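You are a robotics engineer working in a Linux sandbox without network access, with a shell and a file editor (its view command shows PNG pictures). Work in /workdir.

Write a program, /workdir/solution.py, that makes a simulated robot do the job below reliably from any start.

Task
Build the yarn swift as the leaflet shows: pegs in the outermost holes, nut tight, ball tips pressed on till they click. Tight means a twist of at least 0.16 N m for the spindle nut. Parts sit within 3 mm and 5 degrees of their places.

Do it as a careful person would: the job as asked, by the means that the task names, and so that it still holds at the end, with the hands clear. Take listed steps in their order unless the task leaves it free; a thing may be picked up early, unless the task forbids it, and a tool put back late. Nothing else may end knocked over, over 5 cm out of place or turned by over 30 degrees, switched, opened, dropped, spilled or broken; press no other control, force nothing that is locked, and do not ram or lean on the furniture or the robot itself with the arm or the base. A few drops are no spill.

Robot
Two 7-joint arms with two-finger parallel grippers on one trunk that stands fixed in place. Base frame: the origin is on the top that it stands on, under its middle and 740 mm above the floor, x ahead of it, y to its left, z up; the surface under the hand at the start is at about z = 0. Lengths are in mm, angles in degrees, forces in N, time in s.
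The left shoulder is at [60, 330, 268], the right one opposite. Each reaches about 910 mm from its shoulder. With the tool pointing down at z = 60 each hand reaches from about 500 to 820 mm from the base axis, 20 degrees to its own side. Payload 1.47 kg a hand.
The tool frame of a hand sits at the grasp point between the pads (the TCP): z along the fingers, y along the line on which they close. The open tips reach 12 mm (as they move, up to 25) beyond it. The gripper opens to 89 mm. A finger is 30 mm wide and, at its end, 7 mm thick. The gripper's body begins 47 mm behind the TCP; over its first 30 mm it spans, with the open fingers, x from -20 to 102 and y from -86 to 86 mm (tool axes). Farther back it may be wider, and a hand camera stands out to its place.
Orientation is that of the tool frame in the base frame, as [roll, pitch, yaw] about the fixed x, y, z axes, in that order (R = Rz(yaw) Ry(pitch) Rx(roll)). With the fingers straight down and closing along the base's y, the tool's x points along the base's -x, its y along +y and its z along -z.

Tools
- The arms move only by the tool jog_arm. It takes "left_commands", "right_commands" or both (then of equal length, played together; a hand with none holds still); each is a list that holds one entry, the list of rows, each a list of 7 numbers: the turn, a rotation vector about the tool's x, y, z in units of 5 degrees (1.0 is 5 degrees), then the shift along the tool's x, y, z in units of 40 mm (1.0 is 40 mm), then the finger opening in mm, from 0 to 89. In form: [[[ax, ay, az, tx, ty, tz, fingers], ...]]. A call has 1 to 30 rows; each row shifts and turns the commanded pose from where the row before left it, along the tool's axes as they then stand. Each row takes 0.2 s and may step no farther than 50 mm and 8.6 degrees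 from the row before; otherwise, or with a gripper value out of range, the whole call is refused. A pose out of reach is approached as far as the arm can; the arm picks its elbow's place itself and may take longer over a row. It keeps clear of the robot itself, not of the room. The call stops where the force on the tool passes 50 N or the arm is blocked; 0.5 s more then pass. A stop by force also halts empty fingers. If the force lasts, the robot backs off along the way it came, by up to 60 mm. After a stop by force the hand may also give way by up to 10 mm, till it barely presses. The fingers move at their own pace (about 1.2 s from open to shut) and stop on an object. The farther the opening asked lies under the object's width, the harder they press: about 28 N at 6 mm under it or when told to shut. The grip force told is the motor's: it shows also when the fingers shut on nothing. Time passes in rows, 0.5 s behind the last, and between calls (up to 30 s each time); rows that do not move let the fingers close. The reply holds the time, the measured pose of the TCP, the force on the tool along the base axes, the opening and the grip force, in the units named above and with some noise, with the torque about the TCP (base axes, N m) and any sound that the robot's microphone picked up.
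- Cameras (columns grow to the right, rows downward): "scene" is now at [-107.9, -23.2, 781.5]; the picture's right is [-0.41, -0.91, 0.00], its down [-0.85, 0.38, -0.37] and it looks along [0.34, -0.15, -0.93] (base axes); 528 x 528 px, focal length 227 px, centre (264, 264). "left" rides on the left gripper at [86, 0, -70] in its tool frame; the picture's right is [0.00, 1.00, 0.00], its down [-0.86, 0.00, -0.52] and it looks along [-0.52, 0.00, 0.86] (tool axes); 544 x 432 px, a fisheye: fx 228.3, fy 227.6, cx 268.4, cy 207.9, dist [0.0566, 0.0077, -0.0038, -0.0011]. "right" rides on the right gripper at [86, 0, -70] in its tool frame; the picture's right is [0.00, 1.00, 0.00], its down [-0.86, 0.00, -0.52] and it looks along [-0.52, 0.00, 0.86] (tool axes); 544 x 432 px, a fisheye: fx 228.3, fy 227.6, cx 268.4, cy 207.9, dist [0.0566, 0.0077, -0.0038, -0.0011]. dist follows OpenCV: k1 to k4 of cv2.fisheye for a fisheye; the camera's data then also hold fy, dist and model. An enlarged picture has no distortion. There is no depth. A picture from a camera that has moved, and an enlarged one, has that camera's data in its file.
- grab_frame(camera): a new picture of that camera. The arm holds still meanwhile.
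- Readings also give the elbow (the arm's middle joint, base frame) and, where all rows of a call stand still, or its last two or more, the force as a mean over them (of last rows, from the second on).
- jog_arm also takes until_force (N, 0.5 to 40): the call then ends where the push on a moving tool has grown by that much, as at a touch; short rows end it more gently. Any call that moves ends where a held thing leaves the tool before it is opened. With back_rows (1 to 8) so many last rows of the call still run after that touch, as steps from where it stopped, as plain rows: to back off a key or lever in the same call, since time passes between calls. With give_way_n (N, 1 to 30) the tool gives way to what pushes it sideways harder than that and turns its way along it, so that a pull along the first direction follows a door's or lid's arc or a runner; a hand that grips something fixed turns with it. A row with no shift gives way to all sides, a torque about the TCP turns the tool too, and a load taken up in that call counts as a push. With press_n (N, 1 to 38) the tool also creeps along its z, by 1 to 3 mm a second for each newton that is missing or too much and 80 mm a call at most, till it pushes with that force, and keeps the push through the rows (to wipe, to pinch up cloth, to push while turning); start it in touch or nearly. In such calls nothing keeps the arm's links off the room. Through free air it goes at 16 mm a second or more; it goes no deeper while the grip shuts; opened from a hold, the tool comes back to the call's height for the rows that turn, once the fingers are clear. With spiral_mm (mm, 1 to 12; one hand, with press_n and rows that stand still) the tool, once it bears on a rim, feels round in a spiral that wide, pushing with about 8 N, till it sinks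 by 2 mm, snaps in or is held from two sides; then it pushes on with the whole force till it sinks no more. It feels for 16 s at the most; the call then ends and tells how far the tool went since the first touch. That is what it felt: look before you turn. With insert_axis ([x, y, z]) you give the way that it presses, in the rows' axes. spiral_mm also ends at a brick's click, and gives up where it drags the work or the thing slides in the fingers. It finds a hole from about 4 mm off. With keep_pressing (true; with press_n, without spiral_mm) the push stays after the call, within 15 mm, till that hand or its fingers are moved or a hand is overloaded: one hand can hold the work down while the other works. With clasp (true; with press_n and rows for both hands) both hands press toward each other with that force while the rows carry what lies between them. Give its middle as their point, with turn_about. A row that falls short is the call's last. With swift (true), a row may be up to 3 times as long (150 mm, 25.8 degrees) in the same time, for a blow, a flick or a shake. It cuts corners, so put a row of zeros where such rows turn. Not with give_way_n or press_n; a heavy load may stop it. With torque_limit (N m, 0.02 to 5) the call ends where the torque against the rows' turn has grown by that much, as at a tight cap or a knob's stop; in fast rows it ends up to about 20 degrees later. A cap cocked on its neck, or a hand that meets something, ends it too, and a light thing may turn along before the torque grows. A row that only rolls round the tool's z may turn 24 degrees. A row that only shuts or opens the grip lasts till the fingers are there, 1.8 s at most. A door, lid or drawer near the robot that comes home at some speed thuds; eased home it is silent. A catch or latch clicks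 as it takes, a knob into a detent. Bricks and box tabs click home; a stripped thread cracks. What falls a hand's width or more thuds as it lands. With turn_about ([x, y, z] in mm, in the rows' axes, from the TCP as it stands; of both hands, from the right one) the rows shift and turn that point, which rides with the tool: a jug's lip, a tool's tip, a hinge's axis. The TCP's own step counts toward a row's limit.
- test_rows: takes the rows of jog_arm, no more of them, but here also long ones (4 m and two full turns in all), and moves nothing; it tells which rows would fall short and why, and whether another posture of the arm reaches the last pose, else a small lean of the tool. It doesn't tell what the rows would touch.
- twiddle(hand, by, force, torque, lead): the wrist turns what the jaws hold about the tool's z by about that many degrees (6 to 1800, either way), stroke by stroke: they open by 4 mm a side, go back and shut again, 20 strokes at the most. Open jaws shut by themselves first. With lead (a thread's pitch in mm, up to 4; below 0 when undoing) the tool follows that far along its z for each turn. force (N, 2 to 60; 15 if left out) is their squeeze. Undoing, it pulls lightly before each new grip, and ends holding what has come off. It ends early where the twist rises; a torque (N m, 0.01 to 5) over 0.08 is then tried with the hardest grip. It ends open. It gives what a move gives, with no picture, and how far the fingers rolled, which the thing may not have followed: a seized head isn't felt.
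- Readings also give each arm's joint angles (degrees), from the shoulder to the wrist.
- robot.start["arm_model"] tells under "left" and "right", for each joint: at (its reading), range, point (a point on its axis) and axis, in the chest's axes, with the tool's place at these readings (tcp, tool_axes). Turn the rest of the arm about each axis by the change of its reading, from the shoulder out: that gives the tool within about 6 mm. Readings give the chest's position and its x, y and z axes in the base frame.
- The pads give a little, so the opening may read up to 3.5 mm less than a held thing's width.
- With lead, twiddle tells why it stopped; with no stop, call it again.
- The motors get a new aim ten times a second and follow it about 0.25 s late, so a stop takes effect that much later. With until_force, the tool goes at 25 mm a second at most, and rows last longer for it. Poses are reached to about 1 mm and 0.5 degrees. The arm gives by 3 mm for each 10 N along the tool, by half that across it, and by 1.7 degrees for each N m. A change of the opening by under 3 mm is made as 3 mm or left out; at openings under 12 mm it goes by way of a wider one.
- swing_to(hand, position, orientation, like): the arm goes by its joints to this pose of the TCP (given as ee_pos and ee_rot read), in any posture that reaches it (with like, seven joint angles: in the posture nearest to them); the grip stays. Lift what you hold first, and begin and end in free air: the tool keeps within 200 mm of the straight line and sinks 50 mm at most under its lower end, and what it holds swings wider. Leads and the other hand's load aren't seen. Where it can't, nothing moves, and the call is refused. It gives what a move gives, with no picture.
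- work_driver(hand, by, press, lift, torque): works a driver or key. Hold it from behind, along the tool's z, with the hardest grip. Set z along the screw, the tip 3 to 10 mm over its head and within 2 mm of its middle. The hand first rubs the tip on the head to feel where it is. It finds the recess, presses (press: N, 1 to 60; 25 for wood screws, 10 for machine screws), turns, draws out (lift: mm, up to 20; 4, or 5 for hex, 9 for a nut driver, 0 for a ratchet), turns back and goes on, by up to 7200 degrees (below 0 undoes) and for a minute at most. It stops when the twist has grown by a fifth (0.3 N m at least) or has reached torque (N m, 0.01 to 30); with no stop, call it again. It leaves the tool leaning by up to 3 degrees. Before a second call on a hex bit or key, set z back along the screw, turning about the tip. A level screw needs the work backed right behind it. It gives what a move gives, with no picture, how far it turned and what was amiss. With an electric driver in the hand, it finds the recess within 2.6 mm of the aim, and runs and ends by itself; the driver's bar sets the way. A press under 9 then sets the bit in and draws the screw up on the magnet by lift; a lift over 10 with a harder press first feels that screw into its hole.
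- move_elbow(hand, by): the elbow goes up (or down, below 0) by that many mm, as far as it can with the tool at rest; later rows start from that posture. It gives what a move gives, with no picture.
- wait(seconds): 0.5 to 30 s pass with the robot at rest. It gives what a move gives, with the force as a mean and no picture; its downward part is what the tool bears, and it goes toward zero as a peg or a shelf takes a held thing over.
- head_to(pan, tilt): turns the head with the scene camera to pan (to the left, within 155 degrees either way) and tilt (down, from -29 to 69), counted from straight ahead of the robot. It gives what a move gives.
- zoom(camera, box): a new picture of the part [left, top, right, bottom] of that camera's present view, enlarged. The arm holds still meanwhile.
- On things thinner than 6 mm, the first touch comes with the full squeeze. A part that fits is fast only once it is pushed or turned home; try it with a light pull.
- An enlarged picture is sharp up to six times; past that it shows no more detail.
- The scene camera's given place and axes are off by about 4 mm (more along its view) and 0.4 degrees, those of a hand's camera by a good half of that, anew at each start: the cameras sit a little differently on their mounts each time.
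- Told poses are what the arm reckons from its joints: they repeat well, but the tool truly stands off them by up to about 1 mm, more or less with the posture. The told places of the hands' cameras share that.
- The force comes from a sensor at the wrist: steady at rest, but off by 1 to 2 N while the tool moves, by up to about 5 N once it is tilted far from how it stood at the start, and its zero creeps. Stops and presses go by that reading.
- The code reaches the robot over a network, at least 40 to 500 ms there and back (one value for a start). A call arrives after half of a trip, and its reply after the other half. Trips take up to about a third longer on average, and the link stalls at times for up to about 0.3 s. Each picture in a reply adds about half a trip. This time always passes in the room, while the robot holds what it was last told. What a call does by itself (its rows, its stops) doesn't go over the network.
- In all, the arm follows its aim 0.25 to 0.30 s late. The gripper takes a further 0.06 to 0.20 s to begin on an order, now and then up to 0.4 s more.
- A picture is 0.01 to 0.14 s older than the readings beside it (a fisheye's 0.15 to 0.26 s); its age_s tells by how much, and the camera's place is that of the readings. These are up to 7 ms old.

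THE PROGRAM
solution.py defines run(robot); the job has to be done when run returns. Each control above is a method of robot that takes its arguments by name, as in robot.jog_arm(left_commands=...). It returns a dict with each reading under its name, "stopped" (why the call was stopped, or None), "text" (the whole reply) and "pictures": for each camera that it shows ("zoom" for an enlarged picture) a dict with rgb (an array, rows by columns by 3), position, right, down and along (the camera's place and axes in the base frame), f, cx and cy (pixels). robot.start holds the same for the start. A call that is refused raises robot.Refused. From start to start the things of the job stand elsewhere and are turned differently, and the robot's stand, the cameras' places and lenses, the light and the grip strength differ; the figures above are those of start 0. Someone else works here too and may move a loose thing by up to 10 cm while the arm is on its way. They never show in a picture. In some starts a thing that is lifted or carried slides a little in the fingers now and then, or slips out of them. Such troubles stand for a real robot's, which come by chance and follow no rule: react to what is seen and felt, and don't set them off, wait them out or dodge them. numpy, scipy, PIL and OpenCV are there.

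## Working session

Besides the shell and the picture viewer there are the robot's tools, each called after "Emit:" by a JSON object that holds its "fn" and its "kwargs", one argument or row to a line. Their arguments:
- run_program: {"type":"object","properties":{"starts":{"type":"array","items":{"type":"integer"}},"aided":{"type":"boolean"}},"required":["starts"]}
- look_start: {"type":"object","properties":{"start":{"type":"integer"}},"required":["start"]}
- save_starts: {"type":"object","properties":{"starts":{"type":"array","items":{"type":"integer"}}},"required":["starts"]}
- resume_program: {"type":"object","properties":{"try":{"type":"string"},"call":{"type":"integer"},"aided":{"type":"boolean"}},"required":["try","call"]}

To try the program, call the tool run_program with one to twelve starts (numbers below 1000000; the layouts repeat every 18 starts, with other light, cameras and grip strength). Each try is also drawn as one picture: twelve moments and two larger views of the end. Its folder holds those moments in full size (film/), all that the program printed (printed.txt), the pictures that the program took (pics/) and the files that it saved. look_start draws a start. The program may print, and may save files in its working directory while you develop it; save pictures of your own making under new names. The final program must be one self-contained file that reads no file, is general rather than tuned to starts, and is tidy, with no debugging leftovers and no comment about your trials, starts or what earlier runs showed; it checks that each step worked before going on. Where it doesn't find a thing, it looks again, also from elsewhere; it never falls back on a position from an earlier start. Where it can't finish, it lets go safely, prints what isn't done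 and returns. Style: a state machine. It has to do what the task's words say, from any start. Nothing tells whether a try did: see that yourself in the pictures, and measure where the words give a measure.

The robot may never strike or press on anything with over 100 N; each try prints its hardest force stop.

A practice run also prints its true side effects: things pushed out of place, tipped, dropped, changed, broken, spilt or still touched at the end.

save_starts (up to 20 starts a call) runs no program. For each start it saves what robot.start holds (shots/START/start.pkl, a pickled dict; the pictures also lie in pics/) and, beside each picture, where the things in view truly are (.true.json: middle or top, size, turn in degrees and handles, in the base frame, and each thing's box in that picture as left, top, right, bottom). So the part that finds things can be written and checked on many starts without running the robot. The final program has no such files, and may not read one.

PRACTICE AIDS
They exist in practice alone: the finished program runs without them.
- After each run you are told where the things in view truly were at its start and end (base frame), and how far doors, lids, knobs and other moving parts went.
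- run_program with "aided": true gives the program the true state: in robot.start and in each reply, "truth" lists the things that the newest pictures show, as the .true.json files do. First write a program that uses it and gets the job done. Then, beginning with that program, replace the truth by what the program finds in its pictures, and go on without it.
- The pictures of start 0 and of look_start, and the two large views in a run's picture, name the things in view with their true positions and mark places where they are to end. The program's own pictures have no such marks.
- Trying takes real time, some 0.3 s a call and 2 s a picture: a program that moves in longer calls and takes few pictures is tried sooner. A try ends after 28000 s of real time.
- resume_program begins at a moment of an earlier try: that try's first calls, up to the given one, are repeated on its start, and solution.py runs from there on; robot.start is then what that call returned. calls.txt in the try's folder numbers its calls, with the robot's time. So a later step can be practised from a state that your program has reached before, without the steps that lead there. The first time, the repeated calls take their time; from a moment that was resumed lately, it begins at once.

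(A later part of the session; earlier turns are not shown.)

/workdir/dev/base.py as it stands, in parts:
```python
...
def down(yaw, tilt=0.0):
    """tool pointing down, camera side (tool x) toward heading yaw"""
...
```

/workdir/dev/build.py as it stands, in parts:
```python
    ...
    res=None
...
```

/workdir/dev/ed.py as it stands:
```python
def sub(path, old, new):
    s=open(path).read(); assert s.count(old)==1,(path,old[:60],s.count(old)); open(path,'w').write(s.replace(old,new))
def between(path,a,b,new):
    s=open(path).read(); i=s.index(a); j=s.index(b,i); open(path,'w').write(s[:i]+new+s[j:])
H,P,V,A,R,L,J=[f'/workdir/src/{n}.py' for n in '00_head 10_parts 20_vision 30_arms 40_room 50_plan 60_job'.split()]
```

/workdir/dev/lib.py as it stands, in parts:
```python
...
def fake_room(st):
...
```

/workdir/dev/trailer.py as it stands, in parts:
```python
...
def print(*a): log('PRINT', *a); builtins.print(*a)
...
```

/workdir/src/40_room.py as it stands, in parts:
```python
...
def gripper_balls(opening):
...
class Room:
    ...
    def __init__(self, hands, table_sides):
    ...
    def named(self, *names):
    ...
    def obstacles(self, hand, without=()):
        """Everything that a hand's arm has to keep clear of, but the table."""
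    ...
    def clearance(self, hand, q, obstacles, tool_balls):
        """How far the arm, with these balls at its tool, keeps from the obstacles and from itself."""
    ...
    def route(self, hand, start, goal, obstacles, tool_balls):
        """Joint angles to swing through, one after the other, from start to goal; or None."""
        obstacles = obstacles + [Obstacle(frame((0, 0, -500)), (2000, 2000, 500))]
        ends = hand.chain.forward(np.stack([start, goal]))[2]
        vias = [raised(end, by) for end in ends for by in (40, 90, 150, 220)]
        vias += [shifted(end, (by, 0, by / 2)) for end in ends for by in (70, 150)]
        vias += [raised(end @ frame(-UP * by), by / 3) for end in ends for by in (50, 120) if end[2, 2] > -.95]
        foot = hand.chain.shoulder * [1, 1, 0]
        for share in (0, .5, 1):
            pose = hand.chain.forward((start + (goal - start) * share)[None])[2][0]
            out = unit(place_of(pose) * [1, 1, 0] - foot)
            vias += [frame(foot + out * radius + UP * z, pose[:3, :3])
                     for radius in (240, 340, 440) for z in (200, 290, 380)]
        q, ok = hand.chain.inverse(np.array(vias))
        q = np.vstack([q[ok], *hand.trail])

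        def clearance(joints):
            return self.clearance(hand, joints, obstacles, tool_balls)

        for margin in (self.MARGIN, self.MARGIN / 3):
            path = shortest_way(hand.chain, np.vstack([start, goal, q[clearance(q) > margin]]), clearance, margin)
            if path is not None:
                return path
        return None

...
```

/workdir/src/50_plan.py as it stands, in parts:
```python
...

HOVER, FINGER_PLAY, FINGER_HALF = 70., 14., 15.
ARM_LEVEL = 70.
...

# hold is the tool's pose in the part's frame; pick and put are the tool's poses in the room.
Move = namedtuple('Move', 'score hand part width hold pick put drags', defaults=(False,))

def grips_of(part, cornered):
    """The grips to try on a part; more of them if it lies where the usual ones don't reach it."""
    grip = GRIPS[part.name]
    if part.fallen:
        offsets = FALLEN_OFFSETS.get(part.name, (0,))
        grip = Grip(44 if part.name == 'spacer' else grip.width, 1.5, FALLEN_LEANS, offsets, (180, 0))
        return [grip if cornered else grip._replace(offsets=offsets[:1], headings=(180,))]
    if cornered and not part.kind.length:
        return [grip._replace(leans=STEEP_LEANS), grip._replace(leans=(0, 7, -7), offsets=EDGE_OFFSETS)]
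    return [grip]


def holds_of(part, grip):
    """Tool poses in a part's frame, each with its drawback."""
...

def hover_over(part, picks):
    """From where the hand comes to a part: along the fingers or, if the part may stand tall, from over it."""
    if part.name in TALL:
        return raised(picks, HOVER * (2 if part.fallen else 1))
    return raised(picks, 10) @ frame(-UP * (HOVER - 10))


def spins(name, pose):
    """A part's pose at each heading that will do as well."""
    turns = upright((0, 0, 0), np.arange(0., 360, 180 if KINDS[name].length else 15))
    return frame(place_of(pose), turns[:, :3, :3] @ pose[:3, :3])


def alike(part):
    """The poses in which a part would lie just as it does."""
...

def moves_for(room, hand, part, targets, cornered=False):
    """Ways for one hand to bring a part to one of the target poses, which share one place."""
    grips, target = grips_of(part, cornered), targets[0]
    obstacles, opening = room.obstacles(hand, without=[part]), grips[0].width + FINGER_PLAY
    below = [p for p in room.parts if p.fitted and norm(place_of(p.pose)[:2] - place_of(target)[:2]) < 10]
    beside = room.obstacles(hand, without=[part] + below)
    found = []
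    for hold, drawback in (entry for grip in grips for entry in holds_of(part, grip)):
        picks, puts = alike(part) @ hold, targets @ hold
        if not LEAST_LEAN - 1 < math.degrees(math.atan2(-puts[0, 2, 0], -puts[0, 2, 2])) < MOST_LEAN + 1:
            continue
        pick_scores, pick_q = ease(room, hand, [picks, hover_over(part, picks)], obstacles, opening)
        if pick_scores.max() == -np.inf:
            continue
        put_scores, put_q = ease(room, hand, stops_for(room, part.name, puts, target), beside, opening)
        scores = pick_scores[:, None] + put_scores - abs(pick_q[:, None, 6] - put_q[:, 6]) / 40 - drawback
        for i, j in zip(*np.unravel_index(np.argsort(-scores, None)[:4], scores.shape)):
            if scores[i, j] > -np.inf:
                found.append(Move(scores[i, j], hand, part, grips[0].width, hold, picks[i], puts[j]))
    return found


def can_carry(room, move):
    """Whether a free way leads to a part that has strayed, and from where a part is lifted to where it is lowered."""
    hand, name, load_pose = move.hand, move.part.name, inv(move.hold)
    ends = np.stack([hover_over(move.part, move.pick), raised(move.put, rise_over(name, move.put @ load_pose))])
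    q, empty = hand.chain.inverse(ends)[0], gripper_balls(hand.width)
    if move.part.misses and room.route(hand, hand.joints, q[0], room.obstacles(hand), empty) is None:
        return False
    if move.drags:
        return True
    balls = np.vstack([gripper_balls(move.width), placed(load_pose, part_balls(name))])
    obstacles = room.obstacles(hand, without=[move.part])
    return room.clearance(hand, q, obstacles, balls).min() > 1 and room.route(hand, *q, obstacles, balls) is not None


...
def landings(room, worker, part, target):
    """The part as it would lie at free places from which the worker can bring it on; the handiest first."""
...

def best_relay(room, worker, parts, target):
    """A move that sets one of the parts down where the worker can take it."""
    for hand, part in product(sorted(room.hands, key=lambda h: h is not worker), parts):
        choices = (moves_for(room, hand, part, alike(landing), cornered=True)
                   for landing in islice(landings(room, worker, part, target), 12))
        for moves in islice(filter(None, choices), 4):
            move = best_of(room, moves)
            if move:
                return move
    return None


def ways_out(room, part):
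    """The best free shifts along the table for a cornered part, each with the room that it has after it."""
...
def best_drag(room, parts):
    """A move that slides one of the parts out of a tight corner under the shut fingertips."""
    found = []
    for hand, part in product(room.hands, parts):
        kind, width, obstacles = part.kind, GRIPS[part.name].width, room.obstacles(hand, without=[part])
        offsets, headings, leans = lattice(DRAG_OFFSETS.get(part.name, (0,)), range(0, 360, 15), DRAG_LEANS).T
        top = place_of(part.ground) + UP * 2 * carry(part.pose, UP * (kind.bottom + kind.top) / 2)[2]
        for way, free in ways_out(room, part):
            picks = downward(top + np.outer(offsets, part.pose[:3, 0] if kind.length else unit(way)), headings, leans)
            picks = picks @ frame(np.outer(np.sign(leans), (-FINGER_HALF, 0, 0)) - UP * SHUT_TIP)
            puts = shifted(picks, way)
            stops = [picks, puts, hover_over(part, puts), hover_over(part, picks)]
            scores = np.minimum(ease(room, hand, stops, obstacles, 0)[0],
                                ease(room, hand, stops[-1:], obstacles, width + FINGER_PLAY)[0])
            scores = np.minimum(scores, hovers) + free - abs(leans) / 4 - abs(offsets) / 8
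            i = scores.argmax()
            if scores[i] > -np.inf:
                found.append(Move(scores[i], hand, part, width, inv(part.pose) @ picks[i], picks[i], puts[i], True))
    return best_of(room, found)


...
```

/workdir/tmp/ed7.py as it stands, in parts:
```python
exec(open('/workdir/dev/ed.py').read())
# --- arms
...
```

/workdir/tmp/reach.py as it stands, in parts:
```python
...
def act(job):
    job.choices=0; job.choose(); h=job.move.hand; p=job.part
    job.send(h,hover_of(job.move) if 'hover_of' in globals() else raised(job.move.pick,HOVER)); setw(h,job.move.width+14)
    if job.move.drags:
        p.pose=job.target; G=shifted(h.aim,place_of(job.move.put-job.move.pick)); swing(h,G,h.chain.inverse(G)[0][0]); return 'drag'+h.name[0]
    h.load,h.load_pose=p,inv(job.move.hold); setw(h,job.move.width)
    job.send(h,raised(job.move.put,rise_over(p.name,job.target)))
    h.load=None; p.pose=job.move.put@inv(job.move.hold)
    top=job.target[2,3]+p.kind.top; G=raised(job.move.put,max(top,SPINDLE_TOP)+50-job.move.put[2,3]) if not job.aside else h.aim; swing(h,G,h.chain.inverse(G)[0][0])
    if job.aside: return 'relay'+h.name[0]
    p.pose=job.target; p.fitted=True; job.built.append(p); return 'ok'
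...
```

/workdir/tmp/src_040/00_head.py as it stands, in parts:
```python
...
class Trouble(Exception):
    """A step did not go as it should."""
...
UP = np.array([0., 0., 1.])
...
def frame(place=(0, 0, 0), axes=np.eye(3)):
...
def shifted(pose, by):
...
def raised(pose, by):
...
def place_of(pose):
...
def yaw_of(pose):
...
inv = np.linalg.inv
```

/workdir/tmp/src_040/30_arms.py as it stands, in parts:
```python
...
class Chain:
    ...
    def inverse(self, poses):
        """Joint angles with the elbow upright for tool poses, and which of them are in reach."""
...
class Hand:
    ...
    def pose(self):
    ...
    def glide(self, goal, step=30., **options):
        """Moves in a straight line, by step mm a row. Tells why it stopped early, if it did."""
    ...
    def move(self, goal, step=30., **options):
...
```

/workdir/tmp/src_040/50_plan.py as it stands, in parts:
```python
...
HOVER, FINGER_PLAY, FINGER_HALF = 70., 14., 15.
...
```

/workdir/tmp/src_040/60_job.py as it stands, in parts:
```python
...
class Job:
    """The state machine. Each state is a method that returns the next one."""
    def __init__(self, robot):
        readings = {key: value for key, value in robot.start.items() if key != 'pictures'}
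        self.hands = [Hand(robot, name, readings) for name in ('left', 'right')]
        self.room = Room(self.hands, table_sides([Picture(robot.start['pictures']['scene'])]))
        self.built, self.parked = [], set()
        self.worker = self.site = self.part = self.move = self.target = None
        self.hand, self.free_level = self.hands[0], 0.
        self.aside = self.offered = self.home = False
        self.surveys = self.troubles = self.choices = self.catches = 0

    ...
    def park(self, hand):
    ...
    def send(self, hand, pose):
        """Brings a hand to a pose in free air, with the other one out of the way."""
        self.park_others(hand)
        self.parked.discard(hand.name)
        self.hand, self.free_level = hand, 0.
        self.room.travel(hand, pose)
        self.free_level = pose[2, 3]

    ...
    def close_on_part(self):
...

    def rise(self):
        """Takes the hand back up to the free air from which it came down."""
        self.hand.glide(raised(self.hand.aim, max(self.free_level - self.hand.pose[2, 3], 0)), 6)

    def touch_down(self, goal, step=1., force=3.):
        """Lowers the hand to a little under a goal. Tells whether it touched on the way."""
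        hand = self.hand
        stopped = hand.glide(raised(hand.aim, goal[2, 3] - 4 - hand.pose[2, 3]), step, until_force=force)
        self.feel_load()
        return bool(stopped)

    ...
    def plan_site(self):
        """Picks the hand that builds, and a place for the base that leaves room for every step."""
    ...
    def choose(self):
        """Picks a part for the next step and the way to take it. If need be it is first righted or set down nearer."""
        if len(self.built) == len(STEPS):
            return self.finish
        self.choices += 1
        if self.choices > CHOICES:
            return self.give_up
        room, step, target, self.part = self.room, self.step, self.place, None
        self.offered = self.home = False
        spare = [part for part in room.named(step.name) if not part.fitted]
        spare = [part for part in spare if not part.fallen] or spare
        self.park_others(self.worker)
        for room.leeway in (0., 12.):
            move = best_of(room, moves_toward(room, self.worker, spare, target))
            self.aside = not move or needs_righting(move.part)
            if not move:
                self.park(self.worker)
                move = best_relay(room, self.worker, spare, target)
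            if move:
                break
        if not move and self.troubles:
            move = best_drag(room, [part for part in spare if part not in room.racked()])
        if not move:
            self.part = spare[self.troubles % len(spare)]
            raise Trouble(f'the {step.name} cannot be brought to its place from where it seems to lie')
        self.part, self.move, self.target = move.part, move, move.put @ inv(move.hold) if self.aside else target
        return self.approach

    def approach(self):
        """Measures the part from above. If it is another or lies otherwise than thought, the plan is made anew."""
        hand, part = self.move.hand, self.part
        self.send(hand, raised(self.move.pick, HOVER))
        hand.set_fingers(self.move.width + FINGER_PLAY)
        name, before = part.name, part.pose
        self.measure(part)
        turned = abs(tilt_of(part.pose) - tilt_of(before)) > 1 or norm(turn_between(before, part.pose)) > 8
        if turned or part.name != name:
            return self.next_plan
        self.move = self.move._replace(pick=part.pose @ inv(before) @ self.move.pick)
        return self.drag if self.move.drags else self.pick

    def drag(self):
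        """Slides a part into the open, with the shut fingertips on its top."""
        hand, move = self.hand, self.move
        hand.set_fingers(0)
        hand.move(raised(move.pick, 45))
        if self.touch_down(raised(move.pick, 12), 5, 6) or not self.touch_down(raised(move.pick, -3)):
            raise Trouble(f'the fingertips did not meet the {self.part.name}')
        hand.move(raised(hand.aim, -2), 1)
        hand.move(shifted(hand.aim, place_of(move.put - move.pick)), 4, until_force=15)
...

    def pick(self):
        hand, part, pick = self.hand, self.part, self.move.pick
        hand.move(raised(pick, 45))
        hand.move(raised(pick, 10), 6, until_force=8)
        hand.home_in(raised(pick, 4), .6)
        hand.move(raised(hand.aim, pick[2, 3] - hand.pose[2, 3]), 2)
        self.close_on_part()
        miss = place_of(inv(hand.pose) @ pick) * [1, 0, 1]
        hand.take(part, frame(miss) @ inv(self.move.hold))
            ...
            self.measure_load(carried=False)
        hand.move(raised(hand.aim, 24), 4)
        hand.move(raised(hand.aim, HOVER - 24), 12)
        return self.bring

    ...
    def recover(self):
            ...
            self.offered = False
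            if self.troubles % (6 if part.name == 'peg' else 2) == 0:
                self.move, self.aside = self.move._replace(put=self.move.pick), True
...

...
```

```bash
cd /workdir && python3 - <<'E'
exec(open('/workdir/dev/ed.py').read())
sub(L,"            scores = np.minimum(scores, hovers) + free - abs(leans) / 4 - abs(offsets) / 8\n","            scores += free - abs(leans) / 4 - abs(offsets) / 8\n")
sub(J,"        self.hand, self.free_level = self.hands[0], 0.\n","        self.hand, self.free_level, self.way_up = self.hands[0], 0., UP\n")
sub(J,"        self.hand, self.free_level = hand, 0.\n","        self.hand, self.free_level, self.way_up = hand, 0., UP\n")
between(J,"    def rise(self):","    def touch_down",'''    def rise(self):
        """Takes the hand back up to the free air, the way it came down."""
        hand = self.hand
        for way, most in ((UP, LIFT), (self.way_up / self.way_up[2], None)):
            hand.glide(shifted(hand.aim, way * np.clip(self.free_level - hand.pose[2, 3], 0, most)), 6)

''')
sub(J,"""        hand, part = self.move.hand, self.part
        self.send(hand, raised(self.move.pick, HOVER))
""","""        hand, part = self.move.hand, self.part
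        self.send(hand, hover_over(part, self.move.pick))
        self.way_up = place_of(hand.aim - raised(self.move.pick, LIFT))
""")
sub(J,"""        hand.move(raised(move.pick, 45))
        if self.touch_down(raised(move.pick, 12), 5, 6) or not self.touch_down(raised(move.pick, -3)):
""","""        self.come_down()
        if not self.touch_down(raised(move.pick, -3)):
""")
sub(J,"""        hand.move(raised(pick, 45))
        hand.move(raised(pick, 10), 6, until_force=8)
""","""        self.come_down()
""")
sub(J,"""        self.close_on_part()
        miss = place_of""","""        if hand.thrust > 12:
            raise Trouble(f'the fingers bear on something beside the {part.name}')
        self.close_on_part()
        miss = place_of""")
sub(J,"""        hand.move(raised(hand.aim, 24), 4)
        hand.move(raised(hand.aim, HOVER - 24), 12)
""","""        hand.move(raised(hand.aim, LIFT), 3)
        hand.move(hover_over(part, pick), 6)
""")
sub(J,"    def rise(self):",'''    def come_down(self):
        """Feels the way down to just over the pose at which the part is taken."""
        self.hand.move(hover_over(self.part, self.move.pick))
        self.hand.move(raised(self.move.pick, LIFT), 5, until_force=8)

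    def rise(self):''')
sub(J,"                self.send(hand, raised(self.move.pick, HOVER))","                self.send(hand, hover_over(hand.load, self.move.pick))")
sub(J,"            if self.troubles % (6 if part.name == 'peg' else 2) == 0:","            if self.troubles % (6 if part.name == 'peg' else 2) == 0 and not self.aside:")
sub(L,"HOVER, FINGER_PLAY, FINGER_HALF = 70., 14., 15.","HOVER, LIFT, FINGER_PLAY, FINGER_HALF = 70., 10., 14., 15.")
sub(L,"return raised(picks, 10) @ frame(-UP * (HOVER - 10))","return raised(picks, LIFT) @ frame(UP * (LIFT - HOVER))")
E
sed -i "s/hover_of(job.move) if 'hover_of' in globals() else raised(job.move.pick,HOVER)/hover_over(p,job.move.pick)/" tmp/reach.py; sed -i "s/raised(job.move.pick,HOVER)/hover_over(p,job.move.pick)/" tmp/dry.py
export OMP_NUM_THREADS=1 OPENBLAS_NUM_THREADS=1; (timeout 570 python3 tmp/reach.py 10 6,7 1 3 5 8 9 > tmp/r0.txt 2>&1 &) ; timeout 570 python3 tmp/reach.py 10 6,7 10 11 13 14 17 > tmp/r1.txt 2>&1; cat tmp/r0.txt tmp/r1.txt
```

```text
1 7 0 nut [-38. -85.] dragl relayl ok 93s
1 7 7 nut [ -48. -108.] dragl relayl ok 167s
3 7 0 nut [  -5. -250.] dragl relayl ok 146s
{6: [50, 50], 7: [50, 50]}
10 6 3 washer [ -14. -264.] dragr relayl ok 91s
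10 6 7 washer [ -18. -262.] dragr relayl ok 143s
11 6 4 washer [   2. -243.] dragl relayl ok 49s
11 7 5 nut [-31. -99.] dragl relayl ok 119s
11 7 7 nut [-47. -91.] dragl relayl ok 118s
```

```bash
cd /workdir && export OMP_NUM_THREADS=1 OPENBLAS_NUM_THREADS=1; (timeout 570 python3 tmp/dry.py - 1 > tmp/r0.txt 2>&1 &) ; timeout 500 python3 -m cProfile -s cumtime tmp/reach.py 1 7 1 | head -40 | cut -c1-150; cat tmp/r0.txt
```

```text
1 7 0 nut [-38. -85.] dragl relayl ok 114s
{7: [1, 1]}
         29208397 function calls (29180182 primitive calls) in 122.833 seconds

   Ordered by: cumulative time

   ncalls  tottime  percall  cumtime  percall filename:lineno(function)
    521/1    0.011    0.000  122.880  122.880 {built-in method builtins.exec}
        1    0.001    0.001  122.880  122.880 reach.py:1(<module>)
       12    0.001    0.000  117.154    9.763 reach.py:5(act)
       12    0.001    0.000  115.605    9.634 60_job.py:305(choose)
      123    0.039    0.000  109.591    0.891 40_room.py:190(route)
        4    0.000    0.000  108.870   27.218 50_plan.py:241(best_relay)
  121/120    0.000    0.000  108.729    0.906 {built-in method builtins.next}
       40    0.001    0.000  108.728    2.718 50_plan.py:187(best_of)
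       67    0.001    0.000  108.727    1.623 50_plan.py:188(<genexpr>)
       94    0.011    0.000  108.726    1.157 50_plan.py:173(can_carry)
      190    2.335    0.012  107.967    0.568 40_room.py:86(shortest_way)
    14788    2.464    0.000   94.875    0.006 40_room.py:182(clearance)
    13570    0.062    0.000   88.845    0.007 40_room.py:206(clearance)
    30483   65.412    0.002   73.847    0.002 40_room.py:35(gaps)
    15159    0.743    0.000   13.890    0.001 40_room.py:71(arm_balls)
    28865    8.819    0.000   12.995    0.000 30_arms.py:21(forward)
      123    0.047    0.000   10.182    0.083 50_plan.py:151(moves_for)
     1167    0.096    0.000    9.637    0.008 50_plan.py:128(ease)
    10992    1.392    0.000    8.305    0.001 _validation.py:12(validate_graph)
       40    0.003    0.000    6.500    0.163 50_plan.py:244(<genexpr>)
    30318    0.511    0.000    5.609    0.000 40_room.py:77(stack)
   738346    0.630    0.000    5.315    0.000 fromnumeric.py:211(reshape)
   793537    1.214    0.000    5.059    0.000 fromnumeric.py:51(_wrapfunc)
        1    0.001    0.001    4.880    4.880 60_job.py:288(plan_site)
        1    0.001    0.001    4.751    4.751 50_plan.py:264(best_drag)
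       75    0.006    0.000    4.537    0.060 50_plan.py:191(moves_toward)
   210257    3.101    0.000    4.360    0.000 _index_tricks_impl.py:344(__getitem__)
     1429    0.610    0.000    4.233    0.003 30_arms.py:33(inverse)
        1    0.001    0.001    3.972    3.972 50_plan.py:285(rehearse)
    97530    0.237    0.000    3.618    0.000 00_head.py:28(norm)
   736917    1.997    0.000    3.400    0.000 fromnumeric.py:41(_wrapit)
    97530    1.159    0.000    3.362    0.000 _linalg.py:2623(norm)
   328472    3.348    0.000    3.348    0.000 {method 'reduce' of 'numpy.ufunc' objects}
0 | 0 | r | 7s max 0.3 worst 28
1 | 0 | l | 8s max 0.4 worst 21 | relay nut7 l [150. 100.] 0
2 | 0 | r | 6s max 0.3 worst 28
3 | 0 | l | 8s max 0.4 worst 13 | relay washer6 l [270. 180.] 0 | relay nut7 l [300. 210.] 0
4 | 0 | r | 8s max 0.7 worst 26
5 | 0 | l | 6s max 0.3 worst 19 | relay washer6 l [270. 190.] 0 | relay nut7 l [300.  10.] 0
6 | 0 | r | 5s max 0.2 worst 26
7 | 0 | r | 5s max 0.3 worst 28
8 | 0 | l | 5s max 0.3 worst 21 | relay nut7 l [210. 100.] 0
9 | 0 | l | 6s max 0.3 worst 27
10 | 0 | l | 9s max 0.6 worst -12 | relay washer6 l [300.  80.] 0
11 | 0 | l | 9s max 0.4 worst 16 | relay washer6 l [120.  30.] 0 | relay nut7 l [120.  30.] 0
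12 | 0 | r | 8s max 0.4 worst 11
```

```bash
cd /workdir && export OMP_NUM_THREADS=1 OPENBLAS_NUM_THREADS=1; timeout 500 python3 tmp/mock.py 0.02 1 3 4 2>&1 | grep -v "out of reach" | tail -20 | cut -c1-200; tail -5 tmp/r0.txt; python3 dev/build.py dev
```

```text
the washer is not in the fingers as it was taken
The yarn swift is built.
1 1 built 16 calls 662
the washer is not in the fingers as it was taken
the nut is not in the fingers as it was taken
The yarn swift is built.
3 3 built 16 calls 644
the peg is not in the fingers as it was taken
   tight goal -12 right [ 104. -415.  221.] bring
the right hand has no free way to [ 104. -415.  221.]
   tight goal -40 right [  85. -376.  221.] bring
the right hand has no free way to [  85. -376.  221.]
   tight goal -4 right [  74. -316.  221.] bring
the right hand has no free way to [  74. -316.  221.]
the right hand has no free way to [  74. -291.  221.]
   tight goal -63 right [  90. -229.  221.] bring
the right hand has no free way to [  90. -229.  221.]
the peg is not in the fingers as it was taken
The yarn swift is built.
4 4 built 16 calls 677
8 | 0 | l | 5s max 0.3 worst 21 | relay nut7 l [210. 100.] 0
9 | 0 | l | 6s max 0.3 worst 27
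10 | 0 | l | 9s max 0.6 worst -12 | relay washer6 l [300.  80.] 0
11 | 0 | l | 9s max 0.4 worst 16 | relay washer6 l [120.  30.] 0 | relay nut7 l [120.  30.] 0
12 | 0 | r | 8s max 0.4 worst 11
```

```bash
cd /workdir && export OMP_NUM_THREADS=1 OPENBLAS_NUM_THREADS=1; sleep 100; tail -6 tmp/r0.txt; pgrep -fa dry.py
```

```text
11 | 0 | l | 9s max 0.4 worst 16 | relay washer6 l [120.  30.] 0 | relay nut7 l [120.  30.] 0
12 | 0 | r | 8s max 0.4 worst 11
13 | 0 | l | 151s max 1.0 worst 28 | relay washer6 l [240.  50.] 0 | FAIL 7 the nut cannot be brought to its place from where it seems to lie
14 | 0 | l | 7s max 0.4 worst 26
15 | 0 | r | 7s max 0.3 worst 28
16 | 0 | r | 6s max 0.3 worst 29
5457 timeout 570 python3 tmp/dry.py - 1
```

```bash
cd /workdir && export OMP_NUM_THREADS=1 OPENBLAS_NUM_THREADS=1; cat > tmp/x.py <<'E'
_src=open('tmp/reach.py').read(); exec(_src[:_src.index('N=int')])
room=fake_room(13); job=Job.__new__(Job); Job.__init__(job,room.hands[0].robot); job.hands=room.hands; job.room=room; job.hand=room.hands[0]
job.plan_site()
while len(job.built)<7: act(job)
h=job.worker; job.park(h); n,=room.named('nut'); print(place_of(n.pose))
for room.leeway in (0,12):
  l=next(landings(room,h,n,job.place)); ms=sorted(moves_for(room,h,n,alike(l),True),key=lambda m:-m.score); seen=set()
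  for m in ms:
    k=(round(yaw_of(m.pick)),round(math.degrees(math.atan2(-m.pick[2,0],-m.pick[2,2]))))
    if k in seen: continue
    seen.add(k); q=h.chain.inverse(hover_over(n,m.pick))[0]; t=time.time()
    print(room.leeway,'%.1f'%m.score,k,q.round(),h.chain.inverse(m.pick)[0].round(),room.clearance(h,q,room.obstacles(h),gripper_balls(44)).round(),can_carry(room,m),'%.1f'%(time.time()-t))
E
python3 tmp/x.py
```

```text
[  -9.38 -227.12    0.  ]
12 8.1 (-105, -35) [[ 84.  16.  -0. 139. -56. -14.  38.]] [[ 90.  29.  -0. 134. -26. -20.  13.]] [9.] False 0.6
```

```bash
cd /workdir && export OMP_NUM_THREADS=1 OPENBLAS_NUM_THREADS=1; cat > tmp/x.py <<'E'
_src=open('tmp/reach.py').read(); exec(_src[:_src.index('N=int')])
room=fake_room(13); job=Job.__new__(Job); Job.__init__(job,room.hands[0].robot); job.hands=room.hands; job.room=room; job.hand=room.hands[0]
job.plan_site()
while len(job.built)<7: act(job)
h=job.worker; job.park(h); n,=room.named('nut'); print(place_of(n.pose)); room.leeway=12
for h in room.hands:
 obs=room.obstacles(h,without=[n])
 for g in grips_of(n,True):
  for hold,_ in holds_of(n,g):
    for pk in alike(n)@hold:
        r=[]
        for pose in (pk,raised(pk,70),hover_over(n,pk)):
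            q,ok=h.chain.inverse(pose)
            if pose is pk and room.clearance(h,q,obs,gripper_balls(44))[0]<0: break
            G=[room.clearance(h,q,[o],gripper_balls(44))[0] for o in obs]; r.append((int(ok[0]),round(min(G)),int(np.argmin(G)),q[0,4:].round().tolist()))
        else:
            if r[0][0]: print(h.name,round(yaw_of(pk)),round(math.degrees(math.atan2(-pk[2,0],-pk[2,2]))),r)
E
python3 tmp/x.py
```

```text
[  -9.38 -227.12    0.  ]
left 45 33 [(1, 1, 5, [77.0, 21.0, 69.0]), (1, 0, 5, [61.0, 24.0, 85.0]), (1, 22, 5, [65.0, 25.0, 79.0])]
left 75 33 [(1, 23, 5, [-33.0, -16.0, -161.0]), (0, -18, 3, [-54.0, -8.0, -137.0]), (0, -2, 2, [-60.0, -12.0, -136.0])]
left -135 -35 [(1, 2, 5, [82.0, 22.0, -116.0]), (1, -5, 6, [66.0, 24.0, -100.0]), (1, 4, 6, [70.0, 25.0, -106.0])]
left -120 -35 [(1, 16, 5, [-84.0, -22.0, 49.0]), (0, -16, 3, [81.0, 12.0, -98.0]), (0, -10, 3, [78.0, 13.0, -96.0])]
left -105 -35 [(1, 21, 3, [-26.0, -20.0, 13.0]), (0, 4, 6, [-79.0, -11.0, 62.0]), (1, 9, 6, [-56.0, -14.0, 38.0])]
right 90 27 [(1, 25, 5, [11.0, 52.0, 11.0]), (1, -3, 0, [9.0, 74.0, 14.0]), (1, 9, 3, [8.0, 69.0, 12.0])]
right 105 27 [(1, 27, 3, [6.0, 52.0, 6.0]), (1, 13, 0, [5.0, 74.0, 8.0]), (1, 1, 3, [5.0, 69.0, 7.0])]
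right 120 27 [(1, 37, 5, [1.0, 52.0, 1.0]), (1, 24, 0, [1.0, 73.0, 2.0]), (1, 16, 3, [1.0, 69.0, 1.0])]
right 135 27 [(1, 34, 5, [-4.0, 52.0, -3.0]), (1, 33, 0, [-3.0, 73.0, -5.0]), (1, 46, 3, [-3.0, 69.0, -4.0])]
right 150 27 [(1, 28, 5, [-9.0, 52.0, -8.0]), (1, 28, 5, [-7.0, 74.0, -11.0]), (1, 54, 5, [-6.0, 69.0, -9.0])]
right 165 27 [(1, 24, 5, [-14.0, 52.0, -13.0]), (1, 24, 5, [-10.0, 74.0, -17.0]), (1, 47, 5, [-10.0, 69.0, -15.0])]
right 60 33 [(1, 14, 5, [22.0, 54.0, 16.0]), (1, -7, 0, [17.0, 75.0, 23.0]), (1, 40, 5, [16.0, 70.0, 19.0])]
right 75 33 [(1, 23, 5, [17.0, 54.0, 12.0]), (1, 18, 0, [13.0, 75.0, 17.0]), (1, 17, 2, [12.0, 70.0, 14.0])]
right 90 33 [(1, 9, 3, [12.0, 55.0, 8.0]), (1, 12, 3, [9.0, 75.0, 12.0]), (1, -15, 3, [9.0, 71.0, 10.0])]
right 105 33 [(1, 3, 3, [7.0, 56.0, 5.0]), (1, 4, 3, [5.0, 75.0, 7.0]), (1, -29, 3, [5.0, 71.0, 5.0])]
right 120 33 [(1, 19, 3, [1.0, 56.0, 1.0]), (1, 18, 3, [1.0, 75.0, 1.0]), (1, -4, 3, [1.0, 71.0, 1.0])]
right 135 33 [(1, 35, 5, [-4.0, 56.0, -3.0]), (1, 35, 5, [-3.0, 75.0, -4.0]), (1, 37, 3, [-3.0, 71.0, -3.0])]
right 150 33 [(1, 29, 5, [-9.0, 55.0, -6.0]), (1, 29, 5, [-7.0, 75.0, -9.0]), (1, 60, 5, [-7.0, 71.0, -7.0])]
right 165 33 [(1, 24, 5, [-14.0, 55.0, -10.0]), (1, 24, 5, [-11.0, 75.0, -14.0]), (1, 53, 5, [-10.0, 70.0, -12.0])]
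right 180 33 [(1, 21, 5, [-20.0, 54.0, -14.0]), (1, 21, 5, [-15.0, 75.0, -20.0]), (1, 44, 5, [-14.0, 70.0, -16.0])]
right -90 -27 [(1, 5, 5, [11.0, 52.0, -169.0]), (1, -3, 0, [9.0, 74.0, -166.0]), (1, 9, 3, [8.0, 69.0, -168.0])]
right -15 -27 [(1, 9, 5, [-14.0, 52.0, 167.0]), (1, 9, 5, [-10.0, 74.0, 163.0]), (1, 26, 5, [-10.0, 69.0, 165.0])]
right 0 -35 [(1, 22, 5, [-20.0, 55.0, 167.0]), (1, 22, 5, [-15.0, 75.0, 162.0]), (1, 42, 5, [-14.0, 71.0, 165.0])]
right 15 -35 [(1, 9, 5, [-25.0, 54.0, 164.0]), (1, 9, 5, [-19.0, 76.0, 156.0]), (1, 35, 5, [-17.0, 71.0, 161.0])]
right -120 -35 [(1, 15, 5, [23.0, 55.0, -165.0]), (1, 8, 0, [17.0, 76.0, -159.0]), (1, 41, 5, [16.0, 71.0, -163.0])]
right -105 -35 [(1, 22, 5, [17.0, 55.0, -169.0]), (1, 22, 5, [14.0, 75.0, -164.0]), (1, 20, 3, [12.0, 71.0, -167.0])]
right -15 -35 [(1, 19, 5, [-14.0, 56.0, 171.0]), (1, 19, 5, [-11.0, 75.0, 167.0]), (1, 44, 5, [-10.0, 71.0, 169.0])]
right 15 -45 [(1, 15, 5, [-25.0, 60.0, 170.0]), (1, 15, 5, [-20.0, 78.0, 163.0]), (1, 44, 5, [-18.0, 74.0, 167.0])]
right -135 -45 [(1, 6, 5, [28.0, 59.0, -169.0]), (1, 6, 5, [22.0, 78.0, -161.0]), (1, 37, 5, [20.0, 73.0, -166.0])]
right -120 -45 [(1, 21, 5, [23.0, 60.0, -171.0]), (1, 21, 5, [19.0, 78.0, -165.0]), (1, 45, 42, [17.0, 74.0, -168.0])]
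```

```bash
cd /workdir && python3 - <<'E'
exec(open('/workdir/dev/ed.py').read())
between(L,"def hover_over(","def spins(","")
between(L,"# hold is the tool's pose in the part's frame;","def grips_of(",'''
def hover_over(part, picks, slant):
    """From where the hand comes to a part: from over it or, slanting, along the fingers."""
    if part.name in TALL:
        return raised(picks, HOVER * (2 if part.fallen else 1))
    return raised(picks, LIFT) @ frame(UP * (LIFT - HOVER)) if slant else raised(picks, HOVER)


class Move(namedtuple('Move', 'score hand part width hold pick put slant drags', defaults=(False,))):
    """hold is the tool's pose in the part's frame; pick and put are the tool's poses in the room."""

    @property
    def hover(self):
        return hover_over(self.part, self.pick, self.slant)


''')
sub(L,"def moves_for(room, hand, part, targets, cornered=False):","def moves_for(room, hand, part, targets, cornered=False, slant=False):")
sub(L,"[picks, hover_over(part, picks)], obstacles, opening)","[picks, hover_over(part, picks, slant)], obstacles, opening)")
sub(L,"hold, picks[i], puts[j]))","hold, picks[i], puts[j], slant))")
sub(L,"hover_over(move.part, move.pick)","move.hover")
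sub(L,"def best_relay(room, worker, parts, target):","def best_relay(room, worker, parts, target, slant):")
sub(L,"alike(landing), cornered=True)","alike(landing), True, slant)")
sub(L,"        for way, free in ways_out(room, part):\n","        for (way, free), slant in product(ways_out(room, part), (False, True)):\n")
sub(L,"[picks, puts, hover_over(part, puts), hover_over(part, picks)]","[picks, puts, hover_over(part, puts, slant), hover_over(part, picks, slant)]")
sub(L,"""                found.append(Move(scores[i], hand, part, width, inv(part.pose) @ picks[i], picks[i], puts[i], True))
""","""                hold = inv(part.pose) @ picks[i]
                found.append(Move(scores[i], hand, part, width, hold, picks[i], puts[i], slant, drags=True))
""")
sub(R,"        vias += [raised(end @ frame(-UP * by), by / 3) for end in ends for by in (50, 120) if end[2, 2] > -.95]\n",
"        vias += [raised(end @ frame(UP * ahead), by) for end in ends if end[2, 2] > -.95\n                 for ahead, by in ((60, 70), (-50, 15), (-120, 40))]\n")
sub(J,"self.send(hand, hover_over(part, self.move.pick))","self.send(hand, self.move.hover)")
sub(J,"hand.move(hover_over(part, pick), 6)","hand.move(self.move.hover, 6)")
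sub(J,"self.hand.move(hover_over(self.part, self.move.pick))","self.hand.move(self.move.hover)")
sub(J,"hover_over(hand.load, self.move.pick)","self.move.hover")
sub(J,"for room.leeway in (0., 12.):","for room.leeway, slant in ((0., False), (12., False), (12., True)):")
sub(J,"best_relay(room, self.worker, spare, target)","best_relay(room, self.worker, spare, target, slant)")
E
sed -i "s/hover_over(p,job.move.pick)/job.move.hover/" tmp/reach.py tmp/dry.py
export OMP_NUM_THREADS=1 OPENBLAS_NUM_THREADS=1; (timeout 570 python3 tmp/dry.py - 1 > tmp/r0.txt 2>&1;  timeout 400 python3 tmp/reach.py 8 7 3 5 14 17 >> tmp/r0.txt 2>&1 ) & timeout 570 python3 tmp/reach.py 10 6,7 13 > tmp/r1.txt 2>&1; wait; cat tmp/r0.txt tmp/r1.txt
```

```text
0 | 0 | r | 7s max 0.3 worst 28
1 | 0 | l | 7s max 0.3 worst 21 | relay nut7 l [150. 100.] 0
2 | 0 | r | 5s max 0.2 worst 28
3 | 0 | l | 6s max 0.3 worst 13 | relay washer6 l [270. 180.] 0 | relay nut7 l [300. 210.] 0
4 | 0 | r | 8s max 1.0 worst 26
5 | 0 | l | 7s max 0.3 worst 19 | relay washer6 l [270. 190.] 0 | relay nut7 l [300.  10.] 0
6 | 0 | r | 6s max 0.3 worst 26
7 | 0 | r | 8s max 0.4 worst 28
8 | 0 | l | 8s max 0.4 worst 21 | relay nut7 l [210. 100.] 0
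9 | 0 | l | 6s max 0.3 worst 27
10 | 0 | l | 8s max 1.6 worst 1 | relay washer6 r [300.  80.] 0
11 | 0 | l | 8s max 0.5 worst 16 | relay washer6 l [120.  30.] 0 | relay nut7 l [120.  30.] 0
12 | 0 | r | 6s max 0.3 worst 11
13 | 0 | l | 23s max 13.4 worst 19 | relay washer6 l [240.  50.] 0 | relay nut7 r [150.  80.] 0
14 | 0 | l | 9s max 0.5 worst 26
15 | 0 | r | 6s max 0.2 worst 28
16 | 0 | r | 6s max 0.3 worst 29
17 | 0 | l | 8s max 0.5 worst 11 | relay washer6 l [210.  40.] 0 | relay nut7 l [210.  40.] 0
3 7 0 nut [  -5. -250.] dragl relayl ok 242s
17 7 0 nut [-35. -77.] dragl relayl ok 70s
13 7 0 nut [ -28. -303.] FAIL the nut cannot be brought to its place f 189s
13 7 2 nut [ -28. -275.] dragr relayr ok 308s
```

```bash
cd /workdir && export OMP_NUM_THREADS=1 OPENBLAS_NUM_THREADS=1; timeout 500 python3 tmp/mock.py 0.02 3 2>&1 | grep -v "out of reach" | tail -5 | cut -c1-200; python3 dev/build.py dev
```

```text
the washer is not in the fingers as it was taken
the nut is not in the fingers as it was taken
The yarn swift is built.
3 3 built 16 calls 645
```

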